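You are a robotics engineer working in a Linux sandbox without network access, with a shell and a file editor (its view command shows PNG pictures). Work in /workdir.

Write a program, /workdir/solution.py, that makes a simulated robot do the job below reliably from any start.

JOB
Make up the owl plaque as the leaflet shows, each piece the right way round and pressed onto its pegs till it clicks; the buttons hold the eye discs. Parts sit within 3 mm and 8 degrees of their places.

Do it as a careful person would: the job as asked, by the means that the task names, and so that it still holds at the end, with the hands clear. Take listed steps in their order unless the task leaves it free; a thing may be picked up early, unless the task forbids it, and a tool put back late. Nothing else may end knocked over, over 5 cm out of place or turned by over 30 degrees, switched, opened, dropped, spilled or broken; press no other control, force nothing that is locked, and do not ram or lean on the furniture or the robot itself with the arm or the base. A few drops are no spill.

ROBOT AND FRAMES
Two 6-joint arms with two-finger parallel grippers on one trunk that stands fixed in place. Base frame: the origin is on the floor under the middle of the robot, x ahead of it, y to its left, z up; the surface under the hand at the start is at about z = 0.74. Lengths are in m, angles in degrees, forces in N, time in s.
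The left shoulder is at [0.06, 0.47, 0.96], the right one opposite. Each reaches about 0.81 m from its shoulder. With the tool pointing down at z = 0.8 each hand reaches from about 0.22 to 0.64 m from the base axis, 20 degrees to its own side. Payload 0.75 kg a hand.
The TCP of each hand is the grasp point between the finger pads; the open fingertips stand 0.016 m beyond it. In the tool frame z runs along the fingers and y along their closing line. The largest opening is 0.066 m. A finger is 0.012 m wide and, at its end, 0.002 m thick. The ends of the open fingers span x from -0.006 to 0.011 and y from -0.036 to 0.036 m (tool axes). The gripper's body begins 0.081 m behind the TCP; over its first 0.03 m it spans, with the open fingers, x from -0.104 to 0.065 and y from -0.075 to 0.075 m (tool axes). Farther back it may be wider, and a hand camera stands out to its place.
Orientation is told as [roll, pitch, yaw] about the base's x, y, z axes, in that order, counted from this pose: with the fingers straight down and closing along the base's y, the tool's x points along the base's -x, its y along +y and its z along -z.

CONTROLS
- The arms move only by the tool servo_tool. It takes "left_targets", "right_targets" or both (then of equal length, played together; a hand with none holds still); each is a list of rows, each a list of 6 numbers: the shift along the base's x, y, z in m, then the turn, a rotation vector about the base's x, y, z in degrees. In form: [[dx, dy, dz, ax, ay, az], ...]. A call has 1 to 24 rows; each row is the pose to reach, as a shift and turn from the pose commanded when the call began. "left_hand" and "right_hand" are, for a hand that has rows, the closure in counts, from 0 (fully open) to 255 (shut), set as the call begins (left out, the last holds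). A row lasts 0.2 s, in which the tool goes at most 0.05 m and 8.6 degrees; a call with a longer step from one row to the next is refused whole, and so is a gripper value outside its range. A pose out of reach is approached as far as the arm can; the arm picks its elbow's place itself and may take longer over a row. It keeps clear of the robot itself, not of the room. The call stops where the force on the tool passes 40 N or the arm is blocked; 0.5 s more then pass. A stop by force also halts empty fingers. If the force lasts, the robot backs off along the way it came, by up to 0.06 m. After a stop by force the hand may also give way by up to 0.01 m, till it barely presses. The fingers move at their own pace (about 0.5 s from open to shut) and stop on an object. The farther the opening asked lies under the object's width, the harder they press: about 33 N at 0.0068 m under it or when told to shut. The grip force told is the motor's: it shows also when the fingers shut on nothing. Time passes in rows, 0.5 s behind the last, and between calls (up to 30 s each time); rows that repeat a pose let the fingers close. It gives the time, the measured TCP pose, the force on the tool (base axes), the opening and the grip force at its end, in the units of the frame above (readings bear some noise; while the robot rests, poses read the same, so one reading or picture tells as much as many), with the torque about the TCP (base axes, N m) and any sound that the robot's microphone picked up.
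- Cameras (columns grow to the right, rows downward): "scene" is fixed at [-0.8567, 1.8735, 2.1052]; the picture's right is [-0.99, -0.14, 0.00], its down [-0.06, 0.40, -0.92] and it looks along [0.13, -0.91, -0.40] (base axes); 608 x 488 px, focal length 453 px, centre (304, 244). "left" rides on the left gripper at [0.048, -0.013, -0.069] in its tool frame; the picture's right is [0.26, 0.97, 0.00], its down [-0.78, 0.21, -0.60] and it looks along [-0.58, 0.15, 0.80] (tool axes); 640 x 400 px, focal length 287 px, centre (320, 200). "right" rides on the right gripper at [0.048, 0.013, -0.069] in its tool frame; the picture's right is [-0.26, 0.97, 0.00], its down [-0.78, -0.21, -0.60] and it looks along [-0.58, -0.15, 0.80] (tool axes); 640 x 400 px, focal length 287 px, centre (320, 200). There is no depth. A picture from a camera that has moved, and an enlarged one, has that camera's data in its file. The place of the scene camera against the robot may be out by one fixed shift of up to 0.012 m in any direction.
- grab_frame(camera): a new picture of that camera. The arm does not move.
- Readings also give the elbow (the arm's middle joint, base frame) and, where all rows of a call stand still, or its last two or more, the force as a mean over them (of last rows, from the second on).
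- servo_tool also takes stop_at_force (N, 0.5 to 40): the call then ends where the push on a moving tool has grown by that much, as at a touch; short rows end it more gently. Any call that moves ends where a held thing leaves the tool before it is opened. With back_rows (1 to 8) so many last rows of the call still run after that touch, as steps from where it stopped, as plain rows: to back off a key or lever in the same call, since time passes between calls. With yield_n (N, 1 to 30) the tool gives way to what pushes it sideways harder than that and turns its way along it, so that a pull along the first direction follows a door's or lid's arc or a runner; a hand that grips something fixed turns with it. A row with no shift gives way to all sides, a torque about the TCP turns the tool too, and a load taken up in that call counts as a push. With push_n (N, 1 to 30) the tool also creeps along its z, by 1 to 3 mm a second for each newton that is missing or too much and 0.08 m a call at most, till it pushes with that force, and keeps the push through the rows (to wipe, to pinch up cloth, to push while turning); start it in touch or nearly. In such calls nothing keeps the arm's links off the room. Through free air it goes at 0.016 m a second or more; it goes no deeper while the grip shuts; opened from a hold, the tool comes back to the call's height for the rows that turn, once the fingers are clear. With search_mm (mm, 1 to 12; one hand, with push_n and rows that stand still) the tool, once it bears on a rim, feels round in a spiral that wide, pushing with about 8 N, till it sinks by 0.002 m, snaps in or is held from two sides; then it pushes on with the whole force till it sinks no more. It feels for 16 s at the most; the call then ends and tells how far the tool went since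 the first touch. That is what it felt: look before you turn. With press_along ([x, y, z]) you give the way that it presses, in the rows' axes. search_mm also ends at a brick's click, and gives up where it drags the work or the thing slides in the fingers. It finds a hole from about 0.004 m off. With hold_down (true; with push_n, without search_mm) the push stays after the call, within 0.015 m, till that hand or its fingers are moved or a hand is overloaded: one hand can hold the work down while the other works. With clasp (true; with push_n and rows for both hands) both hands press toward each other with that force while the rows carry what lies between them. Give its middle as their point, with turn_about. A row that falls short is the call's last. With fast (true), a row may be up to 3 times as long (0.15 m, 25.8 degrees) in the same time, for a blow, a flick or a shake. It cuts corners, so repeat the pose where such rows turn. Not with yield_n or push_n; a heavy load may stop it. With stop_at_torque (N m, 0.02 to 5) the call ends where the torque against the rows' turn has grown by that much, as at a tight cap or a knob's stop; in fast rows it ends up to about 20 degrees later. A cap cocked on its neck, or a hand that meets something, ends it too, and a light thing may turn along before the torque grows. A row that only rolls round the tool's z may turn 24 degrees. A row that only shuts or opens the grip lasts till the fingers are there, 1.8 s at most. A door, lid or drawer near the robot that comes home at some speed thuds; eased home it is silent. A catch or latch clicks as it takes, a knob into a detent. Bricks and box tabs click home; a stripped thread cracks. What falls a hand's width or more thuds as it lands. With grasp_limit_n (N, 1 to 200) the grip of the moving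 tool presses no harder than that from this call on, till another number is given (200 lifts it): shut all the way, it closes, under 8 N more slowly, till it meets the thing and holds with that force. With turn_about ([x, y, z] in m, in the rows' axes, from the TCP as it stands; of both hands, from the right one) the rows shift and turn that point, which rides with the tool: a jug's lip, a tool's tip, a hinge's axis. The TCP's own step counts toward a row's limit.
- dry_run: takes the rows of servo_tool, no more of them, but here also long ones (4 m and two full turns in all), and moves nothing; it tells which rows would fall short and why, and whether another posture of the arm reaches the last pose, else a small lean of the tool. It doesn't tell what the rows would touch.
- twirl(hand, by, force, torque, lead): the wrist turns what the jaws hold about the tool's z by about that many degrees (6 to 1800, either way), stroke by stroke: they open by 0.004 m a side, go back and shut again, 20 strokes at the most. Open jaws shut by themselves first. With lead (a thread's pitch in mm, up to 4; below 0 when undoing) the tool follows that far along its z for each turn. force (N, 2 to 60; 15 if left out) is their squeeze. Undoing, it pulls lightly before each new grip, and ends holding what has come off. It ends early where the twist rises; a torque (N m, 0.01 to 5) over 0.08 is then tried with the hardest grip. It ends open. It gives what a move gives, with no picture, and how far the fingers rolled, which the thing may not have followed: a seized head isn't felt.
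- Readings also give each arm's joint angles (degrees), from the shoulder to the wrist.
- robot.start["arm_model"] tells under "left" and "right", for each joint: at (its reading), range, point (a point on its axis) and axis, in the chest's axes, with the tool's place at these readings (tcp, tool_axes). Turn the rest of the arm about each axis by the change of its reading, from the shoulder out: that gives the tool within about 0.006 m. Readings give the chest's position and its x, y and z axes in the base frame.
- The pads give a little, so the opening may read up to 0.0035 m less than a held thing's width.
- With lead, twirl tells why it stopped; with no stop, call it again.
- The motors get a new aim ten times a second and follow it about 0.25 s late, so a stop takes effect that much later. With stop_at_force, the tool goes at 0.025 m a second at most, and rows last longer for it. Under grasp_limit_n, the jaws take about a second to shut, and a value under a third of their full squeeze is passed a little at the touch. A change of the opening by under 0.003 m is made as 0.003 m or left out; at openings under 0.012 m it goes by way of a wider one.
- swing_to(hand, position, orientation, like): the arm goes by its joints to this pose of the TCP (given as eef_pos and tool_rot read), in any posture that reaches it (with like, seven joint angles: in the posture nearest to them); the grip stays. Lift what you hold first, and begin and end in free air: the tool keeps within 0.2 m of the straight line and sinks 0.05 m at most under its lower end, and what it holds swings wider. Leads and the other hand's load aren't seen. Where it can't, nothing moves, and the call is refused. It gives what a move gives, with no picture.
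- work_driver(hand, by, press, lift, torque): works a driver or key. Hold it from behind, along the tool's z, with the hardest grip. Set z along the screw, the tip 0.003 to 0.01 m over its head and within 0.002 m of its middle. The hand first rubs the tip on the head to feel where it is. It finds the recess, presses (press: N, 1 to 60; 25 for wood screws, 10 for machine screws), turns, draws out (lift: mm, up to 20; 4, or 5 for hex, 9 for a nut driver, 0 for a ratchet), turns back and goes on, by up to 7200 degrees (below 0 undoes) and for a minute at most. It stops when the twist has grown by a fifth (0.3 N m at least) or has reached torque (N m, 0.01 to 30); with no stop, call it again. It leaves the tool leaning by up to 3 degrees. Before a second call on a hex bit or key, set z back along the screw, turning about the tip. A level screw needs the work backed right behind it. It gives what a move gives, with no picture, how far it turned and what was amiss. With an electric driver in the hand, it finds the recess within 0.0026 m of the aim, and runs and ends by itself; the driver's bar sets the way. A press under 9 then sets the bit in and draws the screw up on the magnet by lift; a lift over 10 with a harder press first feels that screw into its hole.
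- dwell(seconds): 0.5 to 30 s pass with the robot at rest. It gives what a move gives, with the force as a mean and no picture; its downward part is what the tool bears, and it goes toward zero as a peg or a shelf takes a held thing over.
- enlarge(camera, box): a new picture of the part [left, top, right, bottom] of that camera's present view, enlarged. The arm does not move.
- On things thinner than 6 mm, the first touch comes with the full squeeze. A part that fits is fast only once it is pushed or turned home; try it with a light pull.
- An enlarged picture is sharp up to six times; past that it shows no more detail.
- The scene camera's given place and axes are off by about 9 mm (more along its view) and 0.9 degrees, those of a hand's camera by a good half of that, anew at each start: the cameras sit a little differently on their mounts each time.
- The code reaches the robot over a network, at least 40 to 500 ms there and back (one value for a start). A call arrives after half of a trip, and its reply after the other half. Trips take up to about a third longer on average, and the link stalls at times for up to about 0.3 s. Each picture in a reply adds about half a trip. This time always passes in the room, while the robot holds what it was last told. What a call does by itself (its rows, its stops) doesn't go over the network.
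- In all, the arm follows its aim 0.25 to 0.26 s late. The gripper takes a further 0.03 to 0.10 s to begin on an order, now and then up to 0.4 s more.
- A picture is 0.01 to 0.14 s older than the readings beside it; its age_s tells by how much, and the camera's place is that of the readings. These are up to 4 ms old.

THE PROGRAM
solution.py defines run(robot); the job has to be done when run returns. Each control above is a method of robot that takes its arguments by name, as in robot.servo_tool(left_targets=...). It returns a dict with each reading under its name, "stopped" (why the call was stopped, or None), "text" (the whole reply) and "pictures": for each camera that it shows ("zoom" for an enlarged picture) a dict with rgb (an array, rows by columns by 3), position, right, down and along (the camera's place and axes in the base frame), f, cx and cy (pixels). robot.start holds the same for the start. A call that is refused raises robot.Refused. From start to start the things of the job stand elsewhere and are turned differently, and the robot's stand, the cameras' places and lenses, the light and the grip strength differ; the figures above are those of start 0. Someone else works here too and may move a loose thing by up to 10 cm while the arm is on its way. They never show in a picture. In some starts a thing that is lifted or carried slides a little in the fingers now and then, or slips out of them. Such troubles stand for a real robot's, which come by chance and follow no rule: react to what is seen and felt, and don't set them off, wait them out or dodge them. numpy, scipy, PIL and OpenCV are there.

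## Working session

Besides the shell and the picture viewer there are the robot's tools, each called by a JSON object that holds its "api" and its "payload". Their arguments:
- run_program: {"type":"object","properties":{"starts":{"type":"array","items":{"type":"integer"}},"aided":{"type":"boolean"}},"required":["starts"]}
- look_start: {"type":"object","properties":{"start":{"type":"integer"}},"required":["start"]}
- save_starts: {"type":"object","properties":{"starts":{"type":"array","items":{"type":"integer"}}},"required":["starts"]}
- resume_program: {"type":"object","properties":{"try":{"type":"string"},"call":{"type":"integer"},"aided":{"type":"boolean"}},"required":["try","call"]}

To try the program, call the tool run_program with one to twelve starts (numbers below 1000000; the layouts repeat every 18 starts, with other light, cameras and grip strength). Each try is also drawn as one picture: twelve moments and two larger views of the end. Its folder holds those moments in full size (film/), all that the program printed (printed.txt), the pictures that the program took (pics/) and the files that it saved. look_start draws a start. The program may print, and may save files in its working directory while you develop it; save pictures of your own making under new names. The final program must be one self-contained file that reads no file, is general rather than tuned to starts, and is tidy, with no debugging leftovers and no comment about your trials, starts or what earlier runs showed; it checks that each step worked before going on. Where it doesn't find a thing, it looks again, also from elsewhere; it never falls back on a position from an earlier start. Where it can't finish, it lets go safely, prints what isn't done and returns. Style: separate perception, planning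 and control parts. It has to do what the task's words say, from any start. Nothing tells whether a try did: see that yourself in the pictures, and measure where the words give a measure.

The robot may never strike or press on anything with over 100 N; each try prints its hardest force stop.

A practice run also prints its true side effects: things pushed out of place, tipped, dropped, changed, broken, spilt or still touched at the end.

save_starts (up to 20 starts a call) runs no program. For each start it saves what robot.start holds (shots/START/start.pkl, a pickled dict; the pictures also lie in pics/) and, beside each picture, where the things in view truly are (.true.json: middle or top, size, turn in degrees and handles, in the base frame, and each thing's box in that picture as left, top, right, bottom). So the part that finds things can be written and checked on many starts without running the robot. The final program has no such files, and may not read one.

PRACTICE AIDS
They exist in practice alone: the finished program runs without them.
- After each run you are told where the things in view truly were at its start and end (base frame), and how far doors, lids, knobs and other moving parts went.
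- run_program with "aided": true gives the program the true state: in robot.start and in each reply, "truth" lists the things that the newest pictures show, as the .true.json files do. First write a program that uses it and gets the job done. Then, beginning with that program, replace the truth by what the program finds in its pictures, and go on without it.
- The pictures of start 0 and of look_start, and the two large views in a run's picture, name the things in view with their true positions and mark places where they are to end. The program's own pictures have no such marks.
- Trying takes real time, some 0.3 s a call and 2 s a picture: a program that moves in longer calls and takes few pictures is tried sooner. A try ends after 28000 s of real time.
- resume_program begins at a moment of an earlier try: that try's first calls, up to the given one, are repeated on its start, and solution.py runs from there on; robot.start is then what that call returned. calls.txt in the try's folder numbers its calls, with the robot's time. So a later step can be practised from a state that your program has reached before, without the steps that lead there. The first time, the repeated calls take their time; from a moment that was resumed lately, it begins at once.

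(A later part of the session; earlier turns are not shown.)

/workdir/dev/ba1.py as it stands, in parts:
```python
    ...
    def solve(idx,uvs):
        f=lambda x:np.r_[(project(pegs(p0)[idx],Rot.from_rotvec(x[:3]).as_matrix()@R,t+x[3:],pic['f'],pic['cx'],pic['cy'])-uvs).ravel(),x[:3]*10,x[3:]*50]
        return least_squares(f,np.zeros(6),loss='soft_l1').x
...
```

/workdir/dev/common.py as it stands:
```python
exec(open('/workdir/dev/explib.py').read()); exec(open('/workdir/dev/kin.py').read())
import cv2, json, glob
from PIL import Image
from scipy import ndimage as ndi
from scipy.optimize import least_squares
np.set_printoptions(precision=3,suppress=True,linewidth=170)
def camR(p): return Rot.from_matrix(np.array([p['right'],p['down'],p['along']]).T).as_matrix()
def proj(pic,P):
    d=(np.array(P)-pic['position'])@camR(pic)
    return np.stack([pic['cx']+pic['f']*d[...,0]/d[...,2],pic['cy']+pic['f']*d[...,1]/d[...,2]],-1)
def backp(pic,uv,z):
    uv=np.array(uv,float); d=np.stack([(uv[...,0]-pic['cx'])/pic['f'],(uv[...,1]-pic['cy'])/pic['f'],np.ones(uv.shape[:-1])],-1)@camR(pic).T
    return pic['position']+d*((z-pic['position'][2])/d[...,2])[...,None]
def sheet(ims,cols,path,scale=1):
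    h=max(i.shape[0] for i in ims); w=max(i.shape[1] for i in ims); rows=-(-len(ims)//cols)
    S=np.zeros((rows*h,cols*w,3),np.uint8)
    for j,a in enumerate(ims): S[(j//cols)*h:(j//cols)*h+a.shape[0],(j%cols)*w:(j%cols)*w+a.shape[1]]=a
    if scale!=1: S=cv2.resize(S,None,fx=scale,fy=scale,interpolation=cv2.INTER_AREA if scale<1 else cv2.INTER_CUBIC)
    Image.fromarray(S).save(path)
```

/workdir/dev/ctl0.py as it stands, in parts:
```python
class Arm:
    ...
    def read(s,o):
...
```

View /tmp/v/b.png

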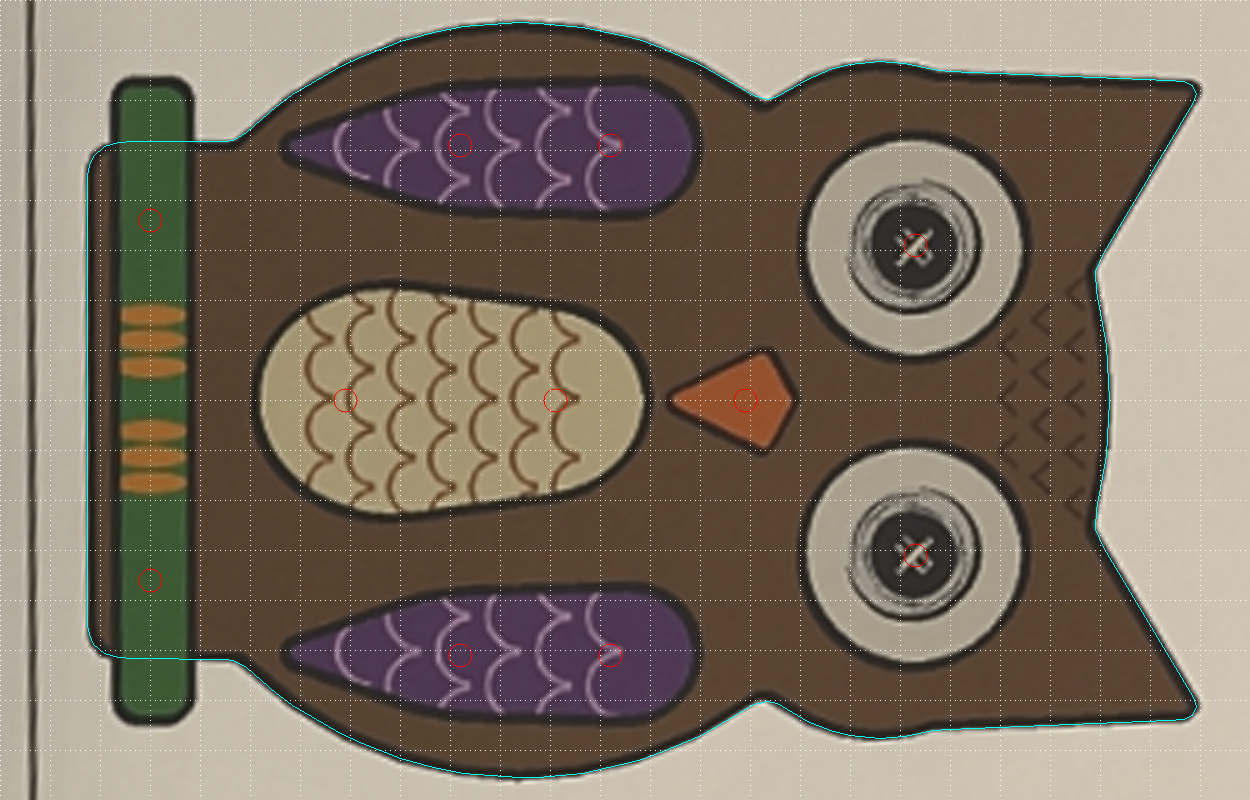

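View /tmp/v/a.png

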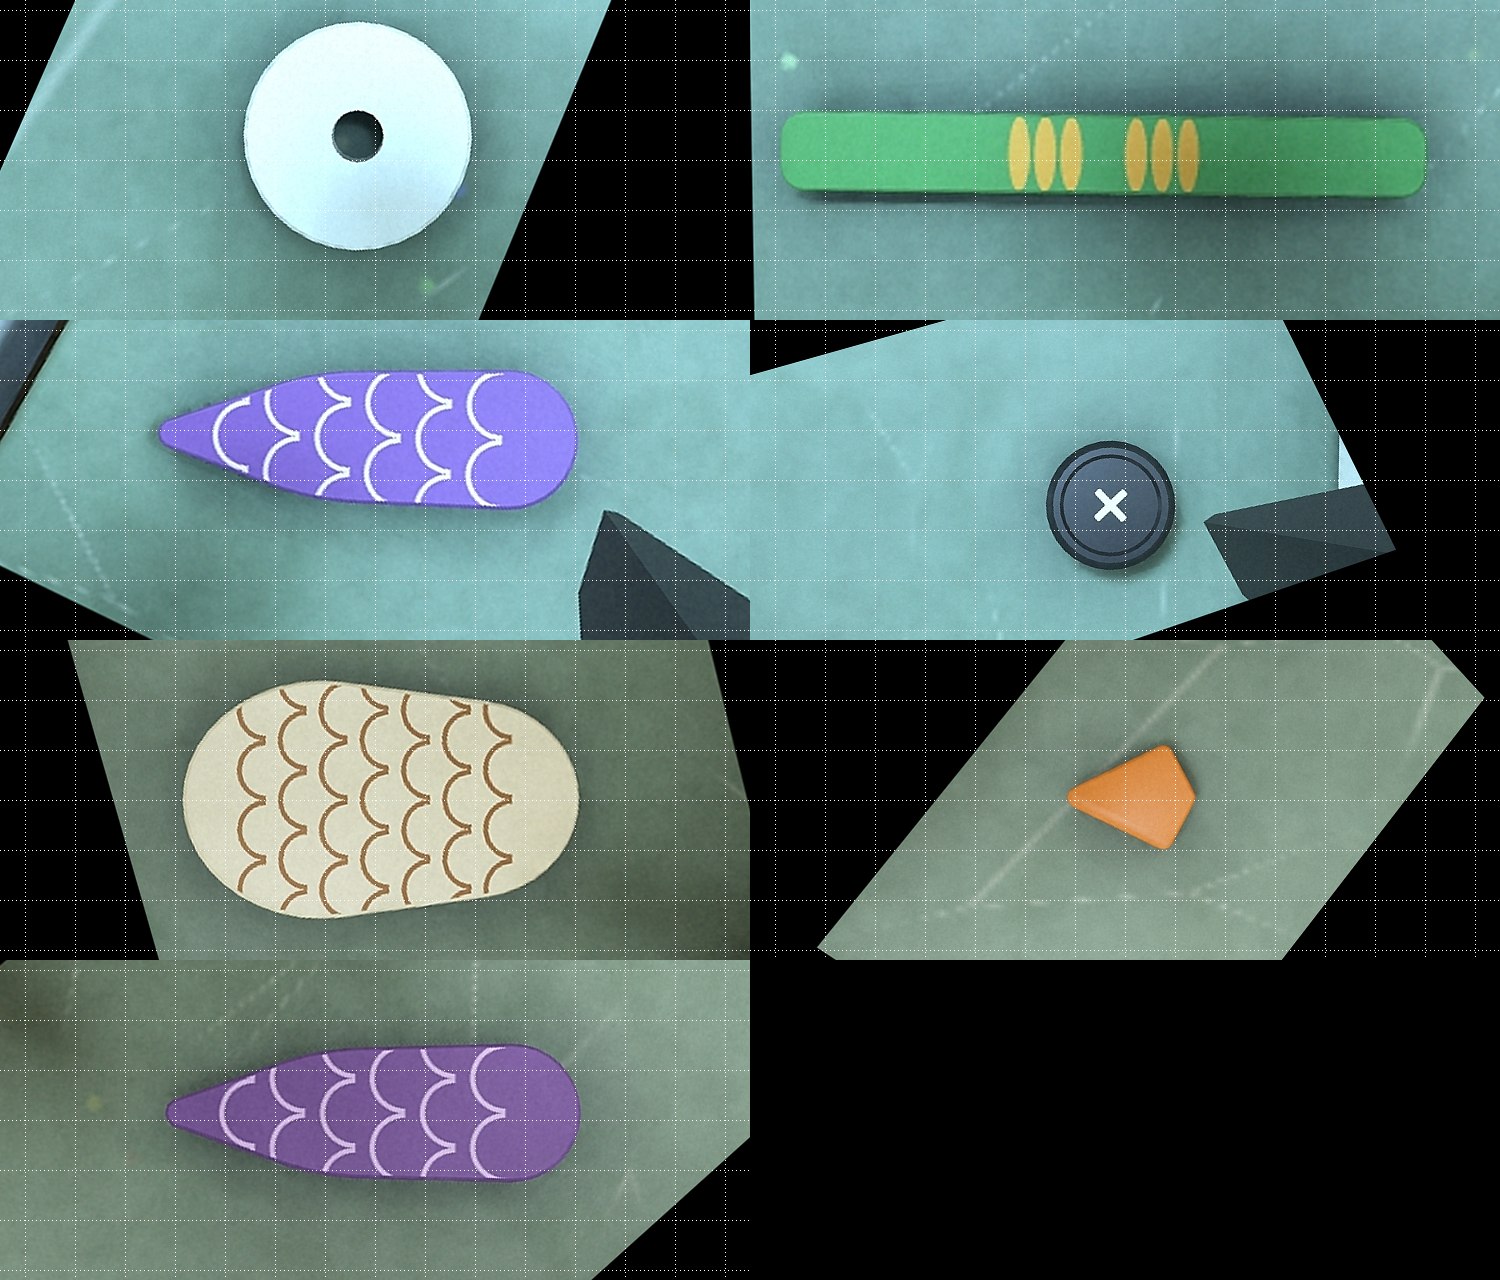

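```bash
cd /workdir; cat > /tmp/t.py <<'E'
exec(open('dev/common.py').read())
cal=pickle.load(open('/tmp/cal6.pkl','rb'))
ims=[]
for i in (176,177,179,180,182,183):
    a=cal[i]['rgb']; print(i,cal[i]['tag'],cal[i]['f'],cal[i]['cx'],cal[i]['cy'],cal[i]['w'],a.shape)
    ims.append((255*(a/255.)**.55).astype(np.uint8))
sheet(ims,2,'/tmp/v/a.png')
S=set()
for s in range(18):
    for f in glob.glob(f'shots/{s}/pics/*.true.json'):
        d=json.load(open(f))
        if s==0 and 'right' in f: print(json.dumps(d)[:900])
E
python3 /tmp/t.py
```

```text
176 grip0 286.9 320.0 200.0 0.066 (400, 640, 3)
177 grip0 706.2 320.0 310.8 0.066 (400, 640, 3)
179 grip128 286.9 320.0 200.0 0.033 (400, 640, 3)
180 grip128 706.2 320.0 310.8 0.033 (400, 640, 3)
182 grip255 286.9 320.0 200.0 0.0 (400, 640, 3)
183 grip255 706.2 320.0 310.8 0.0 (400, 640, 3)
{"time_s": 0.0, "things": [{"name": "owl back board", "centre": [0.296, 0.022, 0.753], "size": [0.152, 0.223, 0.026], "yaw": -99.0, "tilt": 0, "foot_top_z": [0.74, 0.766], "box": [369, 0, 535, 95]}, {"name": "eye disc", "centre": [0.454, 0.223, 0.745], "size": [0.046, 0.045, 0.01], "yaw": -84.0, "tilt": 0, "foot_top_z": [0.74, 0.75], "box": [628, 81, 640, 112]}, {"name": "eye disc", "centre": [0.427, -0.113, 0.745], "size": [0.046, 0.045, 0.01], "yaw": 11.0, "tilt": 0, "foot_top_z": [0.74, 0.75], "box": [303, 110, 345, 152]}, {"name": "owl belly", "centre": [0.337, 0.201, 0.745], "size": [0.048, 0.08, 0.011], "yaw": -84.0, "tilt": 0, "foot_top_z": [0.74, 0.751]}, {"name": "owl wing", "centre": [0.443, 0.307, 0.745], "size": [0.028, 0.084, 0.011], "yaw": -127.0, "tilt": 0, "foot_top_z": [0.74, 0.751]}, {"name": "owl wing", "centre": [0.34, -0.178, 0.745], "size": [0.028, 0.084, 0.011], "y
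```

View /tmp/v/a.png

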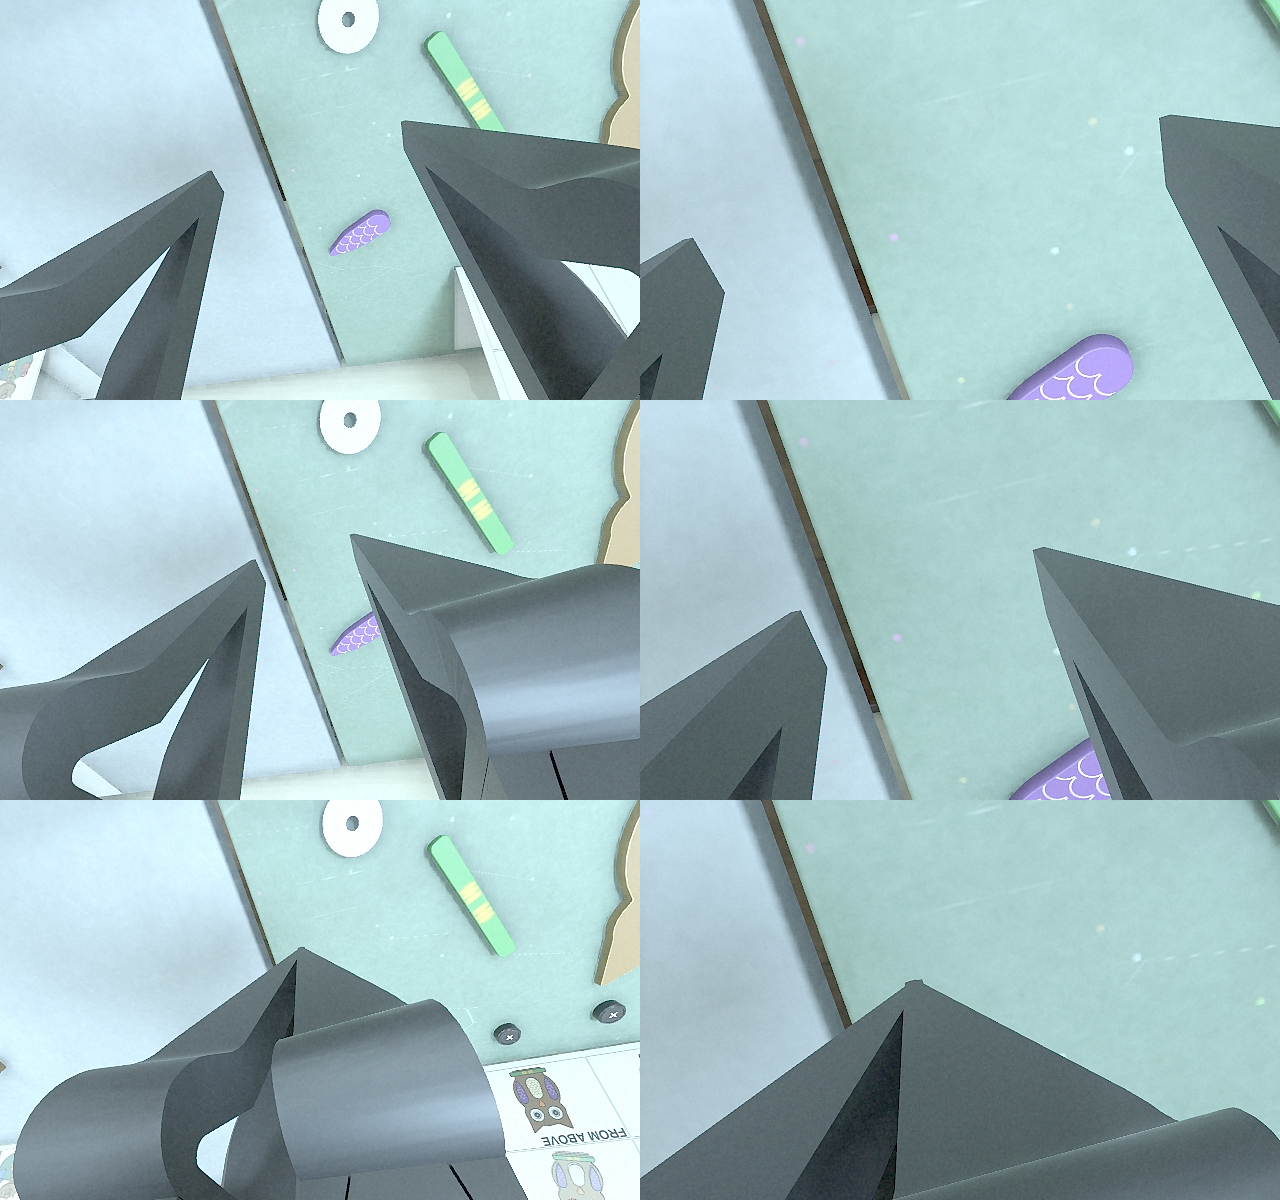

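```bash
cd /workdir; cat > /tmp/t.py <<'E'
exec(open('dev/common.py').read())
cal=pickle.load(open('/tmp/cal6.pkl','rb'))
def ray(i,uv):
    p=cal[i]; tp,tR=p['tool']; d=camR(p)@[(uv[0]-p['cx'])/p['f'],(uv[1]-p['cy'])/p['f'],1]
    return tR.T@(p['position']-tp)*1000,tR.T@d/np.linalg.norm(d)
def onplane(i,uv,y):
    o,d=ray(i,uv); return o+d*(y-o[1])/d[1]
def tri(obs):
    A=0;b=0
    for i,uv,y in obs:
        o,d=ray(i,uv); o=o-[0,y,0]; M=np.eye(3)-np.outer(d,d); A=A+M; b=b+M@o
    X=np.linalg.solve(A,b); return X,[round(float(np.linalg.norm(np.cross(X+[0,y,0]-ray(i,uv)[0],ray(i,uv)[1]))),2) for i,uv,y in obs]
print(ray(177,(0,0))[0],ray(220,(0,0))[0])
print('L A',tri([(177,(52.5,238),-33),(180,(161,211),-16.5)]))
print('L A2',tri([(177,(40,244),-33),(180,(150,215),-16.5),(183,(266,183),0)]))
print('L B',tri([(177,(84.5,293),-33),(180,(187,267),-16.5)]))
print('R A',tri([(177,(519.5,118),33),(180,(393,150),16.5)]))
print('R A2',tri([(177,(530,115),33),(180,(404,147),16.5),(183,(282,180),0)]))
print('R B',tri([(177,(526,186),33),(180,(406,214),16.5)]))
print('hole tip L',tri([(176,(198,218),-33),(179,(247,208),-16.5),(182,(298,160),0)][:2]))
print('R knee out',tri([(176,(640,148),33),(179,(535,178),16.5)]), tri([(179,(535,178),16.5),(182,(410,204),0)]))
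print('L knee out',tri([(179,(76,279),-16.5),(182,(146,262),0)]))
print('R knee in',tri([(176,(535,190),33),(179,(412,215),16.5)]))
print('R cyl top', tri([(179,(605,165),16.5),(182,(432,198),0)]), tri([(179,(440,210),16.5),(182,(275,240),0)]))
for i,uv,y in [(176,(182,399),-33),(179,(240,399),-16.5),(176,(548,399),33),(179,(428,399),16.5),(176,(60,288),-33),(176,(0,302),-33),(179,(130,272),-16.5),(179,(50,290),-16.5),(179,(22,370),-16.5)]: print(i,uv,onplane(i,uv,y))
ims=[]
for i in (219,220,222,223,225,226):
    a=cal[i]['rgb']; ims.append((255*(a/255.)**.55).astype(np.uint8))
sheet(ims,2,'/tmp/v/a.png')
E
python3 /tmp/t.py
```

```text
[ 48.399  17.286 -69.657] [ 52.077 -14.522 -68.129]
L A (array([ 7.818,  0.886, 16.868]), [0.05, 0.05])
L A2 (array([ 8.818,  0.124, 14.576]), [0.37, 0.06, 0.43])
L B (array([-2.095,  0.885, 17.123]), [0.19, 0.19])
R A (array([ 8.42 ,  0.669, 17.255]), [0.07, 0.07])
R A2 (array([ 8.493,  2.003, 16.811]), [0.26, 0.16, 0.34])
R B (array([-1.21 ,  0.582, 16.811]), [0.03, 0.03])
hole tip L (array([ 1.308, -1.251, -0.863]), [0.1, 0.1])
R knee out (array([ 13.737,  30.012, -27.545]), [0.72, 0.72]) (array([ 21.064,  23.503, -37.408]), [0.06, 0.06])
L knee out (array([ 14.588, -26.68 , -31.845]), [0.32, 0.32])
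R knee in (array([ 19.334,   7.054, -37.845]), [0.07, 0.07])
R cyl top (array([ 27.698,  24.347, -45.189]), [0.09, 0.09]) (array([ 29.088,   7.557, -48.49 ]), [0.11, 0.11])
176 (182, 399) [-17.832 -33.    -43.955]
179 (240, 399) [-14.714 -16.5   -46.425]
176 (548, 399) [  5.039  33.    -57.167]
179 (428, 399) [ 61.394  16.5   -73.75 ]
176 (60, 288) [ 21.178 -33.    -40.966]
176 (0, 302) [ 26.214 -33.    -46.743]
179 (130, 272) [ 23.971 -16.5   -43.407]
179 (50, 290) [ 30.785 -16.5   -51.104]
179 (22, 370) [ 27.823 -16.5   -57.733]
```

View /tmp/v/a.png

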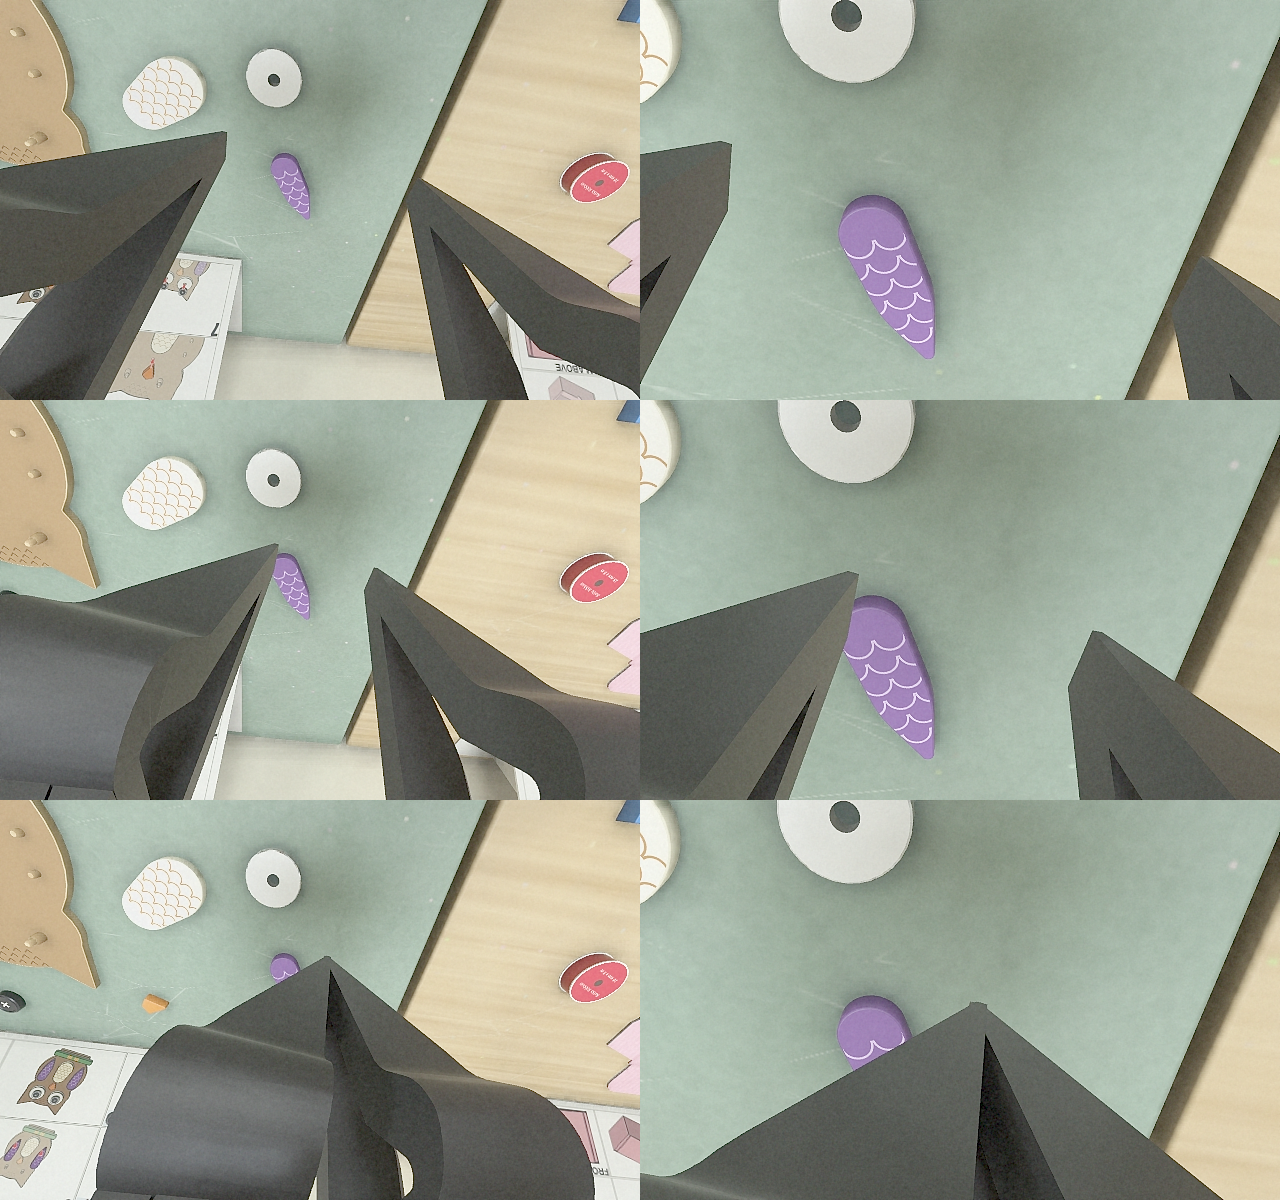

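{"api": "save_starts", "payload": {"starts": [18,19,20,21,22,23,24,25,26,27,28,29,30,31,32,33,34,35,36,37]}}

```text
shots/18: start.pkl, pics/000_scene.true.json, pics/000_right.true.json, pics/000_left.true.json
shots/19: start.pkl, pics/000_scene.true.json, pics/000_right.true.json, pics/000_left.true.json
shots/20: start.pkl, pics/000_scene.true.json, pics/000_right.true.json, pics/000_left.true.json
shots/21: start.pkl, pics/000_scene.true.json, pics/000_right.true.json, pics/000_left.true.json
shots/22: start.pkl, pics/000_scene.true.json, pics/000_right.true.json, pics/000_left.true.json
shots/23: start.pkl, pics/000_scene.true.json, pics/000_right.true.json, pics/000_left.true.json
shots/24: start.pkl, pics/000_scene.true.json, pics/000_right.true.json, pics/000_left.true.json
shots/25: start.pkl, pics/000_scene.true.json, pics/000_right.true.json, pics/000_left.true.json
shots/26: start.pkl, pics/000_scene.true.json, pics/000_right.true.json, pics/000_left.true.json
shots/27: start.pkl, pics/000_scene.true.json, pics/000_right.true.json, pics/000_left.true.json
shots/28: start.pkl, pics/000_scene.true.json, pics/000_right.true.json, pics/000_left.true.json
shots/29: start.pkl, pics/000_scene.true.json, pics/000_right.true.json, pics/000_left.true.json
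shots/30: start.pkl, pics/000_scene.true.json, pics/000_right.true.json, pics/000_left.true.json
shots/31: start.pkl, pics/000_scene.true.json, pics/000_right.true.json, pics/000_left.true.json
shots/32: start.pkl, pics/000_scene.true.json, pics/000_right.true.json, pics/000_left.true.json
shots/33: start.pkl, pics/000_scene.true.json, pics/000_right.true.json, pics/000_left.true.json
shots/34: start.pkl, pics/000_scene.true.json, pics/000_right.true.json, pics/000_left.true.json
shots/35: start.pkl, pics/000_scene.true.json, pics/000_right.true.json, pics/000_left.true.json
shots/36: start.pkl, pics/000_scene.true.json, pics/000_right.true.json, pics/000_left.true.json
shots/37: start.pkl, pics/000_scene.true.json, pics/000_right.true.json, pics/000_left.true.json
```

{"api": "save_starts", "payload": {"starts": [38,39,40,41,42,43,44,45,46,47,48,49,50,51,52,53]}}

```text
shots/38: start.pkl, pics/000_scene.true.json, pics/000_right.true.json, pics/000_left.true.json
shots/39: start.pkl, pics/000_scene.true.json, pics/000_right.true.json, pics/000_left.true.json
shots/40: start.pkl, pics/000_scene.true.json, pics/000_right.true.json, pics/000_left.true.json
shots/41: start.pkl, pics/000_scene.true.json, pics/000_right.true.json, pics/000_left.true.json
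shots/42: start.pkl, pics/000_scene.true.json, pics/000_right.true.json, pics/000_left.true.json
shots/43: start.pkl, pics/000_scene.true.json, pics/000_right.true.json, pics/000_left.true.json
shots/44: start.pkl, pics/000_scene.true.json, pics/000_right.true.json, pics/000_left.true.json
shots/45: start.pkl, pics/000_scene.true.json, pics/000_right.true.json, pics/000_left.true.json
shots/46: start.pkl, pics/000_scene.true.json, pics/000_right.true.json, pics/000_left.true.json
shots/47: start.pkl, pics/000_scene.true.json, pics/000_right.true.json, pics/000_left.true.json
shots/48: start.pkl, pics/000_scene.true.json, pics/000_right.true.json, pics/000_left.true.json
shots/49: start.pkl, pics/000_scene.true.json, pics/000_right.true.json, pics/000_left.true.json
shots/50: start.pkl, pics/000_scene.true.json, pics/000_right.true.json, pics/000_left.true.json
shots/51: start.pkl, pics/000_scene.true.json, pics/000_right.true.json, pics/000_left.true.json
shots/52: start.pkl, pics/000_scene.true.json, pics/000_right.true.json, pics/000_left.true.json
shots/53: start.pkl, pics/000_scene.true.json, pics/000_right.true.json, pics/000_left.true.json
```

```bash
cd /workdir; cat > /tmp/t.py <<'E'
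exec(open('dev/common.py').read())
ims=[]; sizes={}
for s in range(54):
    st=pickle.load(open(f'shots/{s}/start.pkl','rb'))
    if s>=18:
      for h in ('right',): ims.append(st['pictures'][h]['rgb'][:300])
    T={}
    for f in glob.glob(f'shots/{s}/pics/*.true.json'):
        for t in json.load(open(f))['things']:
            T[(t['name'],tuple(t['centre']))]=t; sizes.setdefault(t['name'],set()).add(tuple(t['size']))
    if s%18 in (0,6): print(s,st['chest position'],st['chest axes'][0],[(k[0][4:],k[1][:2]) for k in sorted(T)][:5],st['left_eef_pos'])
for k in sizes: print(k,sizes[k])
sheet(ims,5,'/tmp/v/a.png',.6)
E
python3 /tmp/t.py
```

```text
0 [0.0001, 0.0001, 0.96] [1.0, 0.0004, 0.0] [('button', (0.326, -0.109)), ('button', (0.428, -0.336)), ('disc', (0.427, -0.113)), ('disc', (0.454, 0.223)), ('back board', (0.296, 0.022))] [0.3157, 0.1591, 1.068]
6 [0.0, 0.0001, 0.9601] [1.0, 0.0004, 0.0] [(' box', (0.288, 0.385)), ('button', (0.584, -0.317)), ('button', (0.607, -0.419)), ('disc', (0.515, -0.314)), ('disc', (0.603, 0.198))] [0.3469, 0.0615, 0.9947]
18 [-0.0001, 0.0001, 0.96] [1.0, 0.0, 0.0] [('button', (0.326, -0.109)), ('button', (0.428, -0.336)), ('disc', (0.427, -0.113)), ('disc', (0.455, 0.223)), ('back board', (0.296, 0.022))] [0.3142, 0.1624, 1.076]Traceback (most recent call last):
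  File "/tmp/t.py", line 10, in <module>
    T[(t['name'],tuple(t['centre']))]=t; sizes.setdefault(t['name'],set()).add(tuple(t['size']))
                                                                                     ~^^^^^^^^
KeyError: 'size'
```

View /tmp/v/a.png

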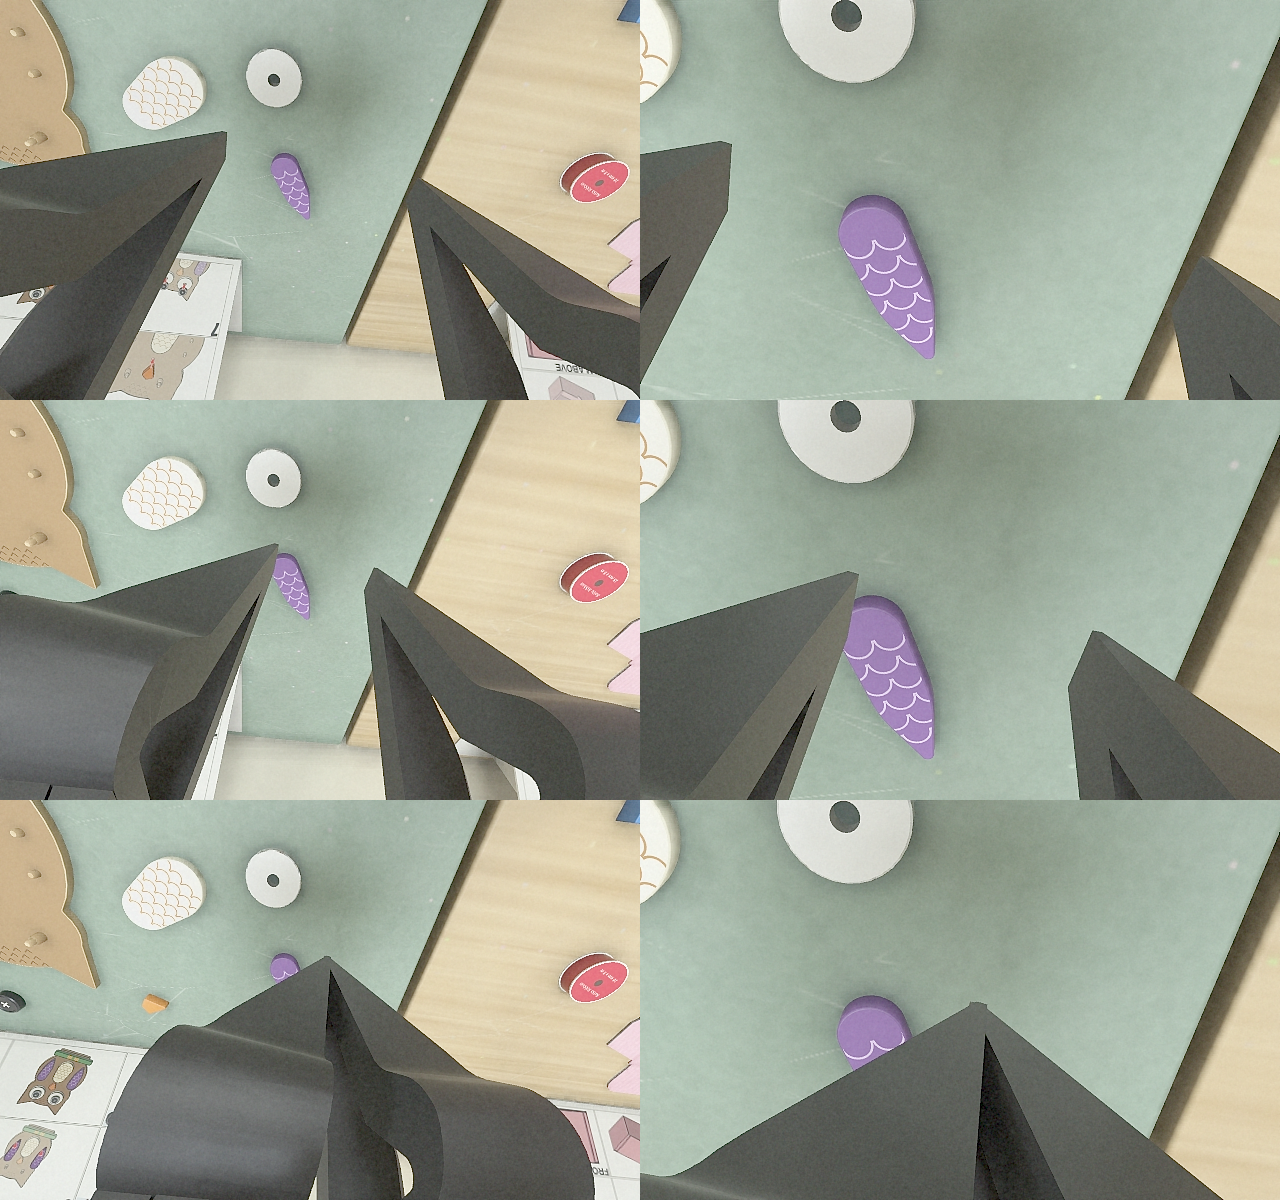

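```bash
cd /workdir; sed -i "s/tuple(t\['size'\])/tuple(t.get('size',()))/; s/T\[(t\['name'\],tuple(t\['centre'\]))\]=t/T[(t['name'],tuple(t.get('centre',())))]=t/" /tmp/t.py; python3 /tmp/t.py
```

```text
0 [0.0001, 0.0001, 0.96] [1.0, 0.0004, 0.0] [('button', (0.326, -0.109)), ('button', (0.428, -0.336)), ('disc', (0.427, -0.113)), ('disc', (0.454, 0.223)), ('back board', (0.296, 0.022))] [0.3157, 0.1591, 1.068]
6 [0.0, 0.0001, 0.9601] [1.0, 0.0004, 0.0] [(' box', (0.288, 0.385)), ('button', (0.584, -0.317)), ('button', (0.607, -0.419)), ('disc', (0.515, -0.314)), ('disc', (0.603, 0.198))] [0.3469, 0.0615, 0.9947]
18 [-0.0001, 0.0001, 0.96] [1.0, 0.0, 0.0] [('button', (0.326, -0.109)), ('button', (0.428, -0.336)), ('disc', (0.427, -0.113)), ('disc', (0.455, 0.223)), ('back board', (0.296, 0.022))] [0.3142, 0.1624, 1.076]
24 [-0.0, -0.0, 0.96] [1.0, 0.0004, 0.0] [(' box', (0.288, 0.385)), ('button', (0.584, -0.317)), ('button', (0.607, -0.419)), ('disc', (0.515, -0.314)), ('disc', (0.603, 0.198))] [0.3451, 0.0703, 0.9823]
36 [0.0001, -0.0001, 0.96] [1.0, 0.0, 0.0] [('button', (0.326, -0.109)), ('button', (0.428, -0.336)), ('disc', (0.427, -0.113)), ('disc', (0.455, 0.223)), ('back board', (0.296, 0.022))] [0.319, 0.152, 1.0683]
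42 [-0.0, 0.0, 0.9599] [1.0, 0.0, 0.0] [('button', (0.584, -0.317)), ('button', (0.607, -0.419)), ('disc', (0.515, -0.314)), ('disc', (0.603, 0.197)), ('back board', (0.495, -0.121))] [0.2765, 0.0843, 1.067]
owl back board {(0.152, 0.223, 0.026)}
eye disc {(0.046, 0.045, 0.01)}
owl belly {(0.048, 0.08, 0.011)}
owl wing {(0.028, 0.084, 0.011)}
eye button {(0.026, 0.026, 0.01)}
owl leaflet {(0.42, 0.193, 0.265)}
owl perch {(0.13, 0.016, 0.011)}
owl beak {(0.021, 0.026, 0.011)}
bead box {(0.056, 0.042, 0.018)}
ribbon reel {(0.05, 0.05, 0.018)}
pink mailer right inner wall {()}
```

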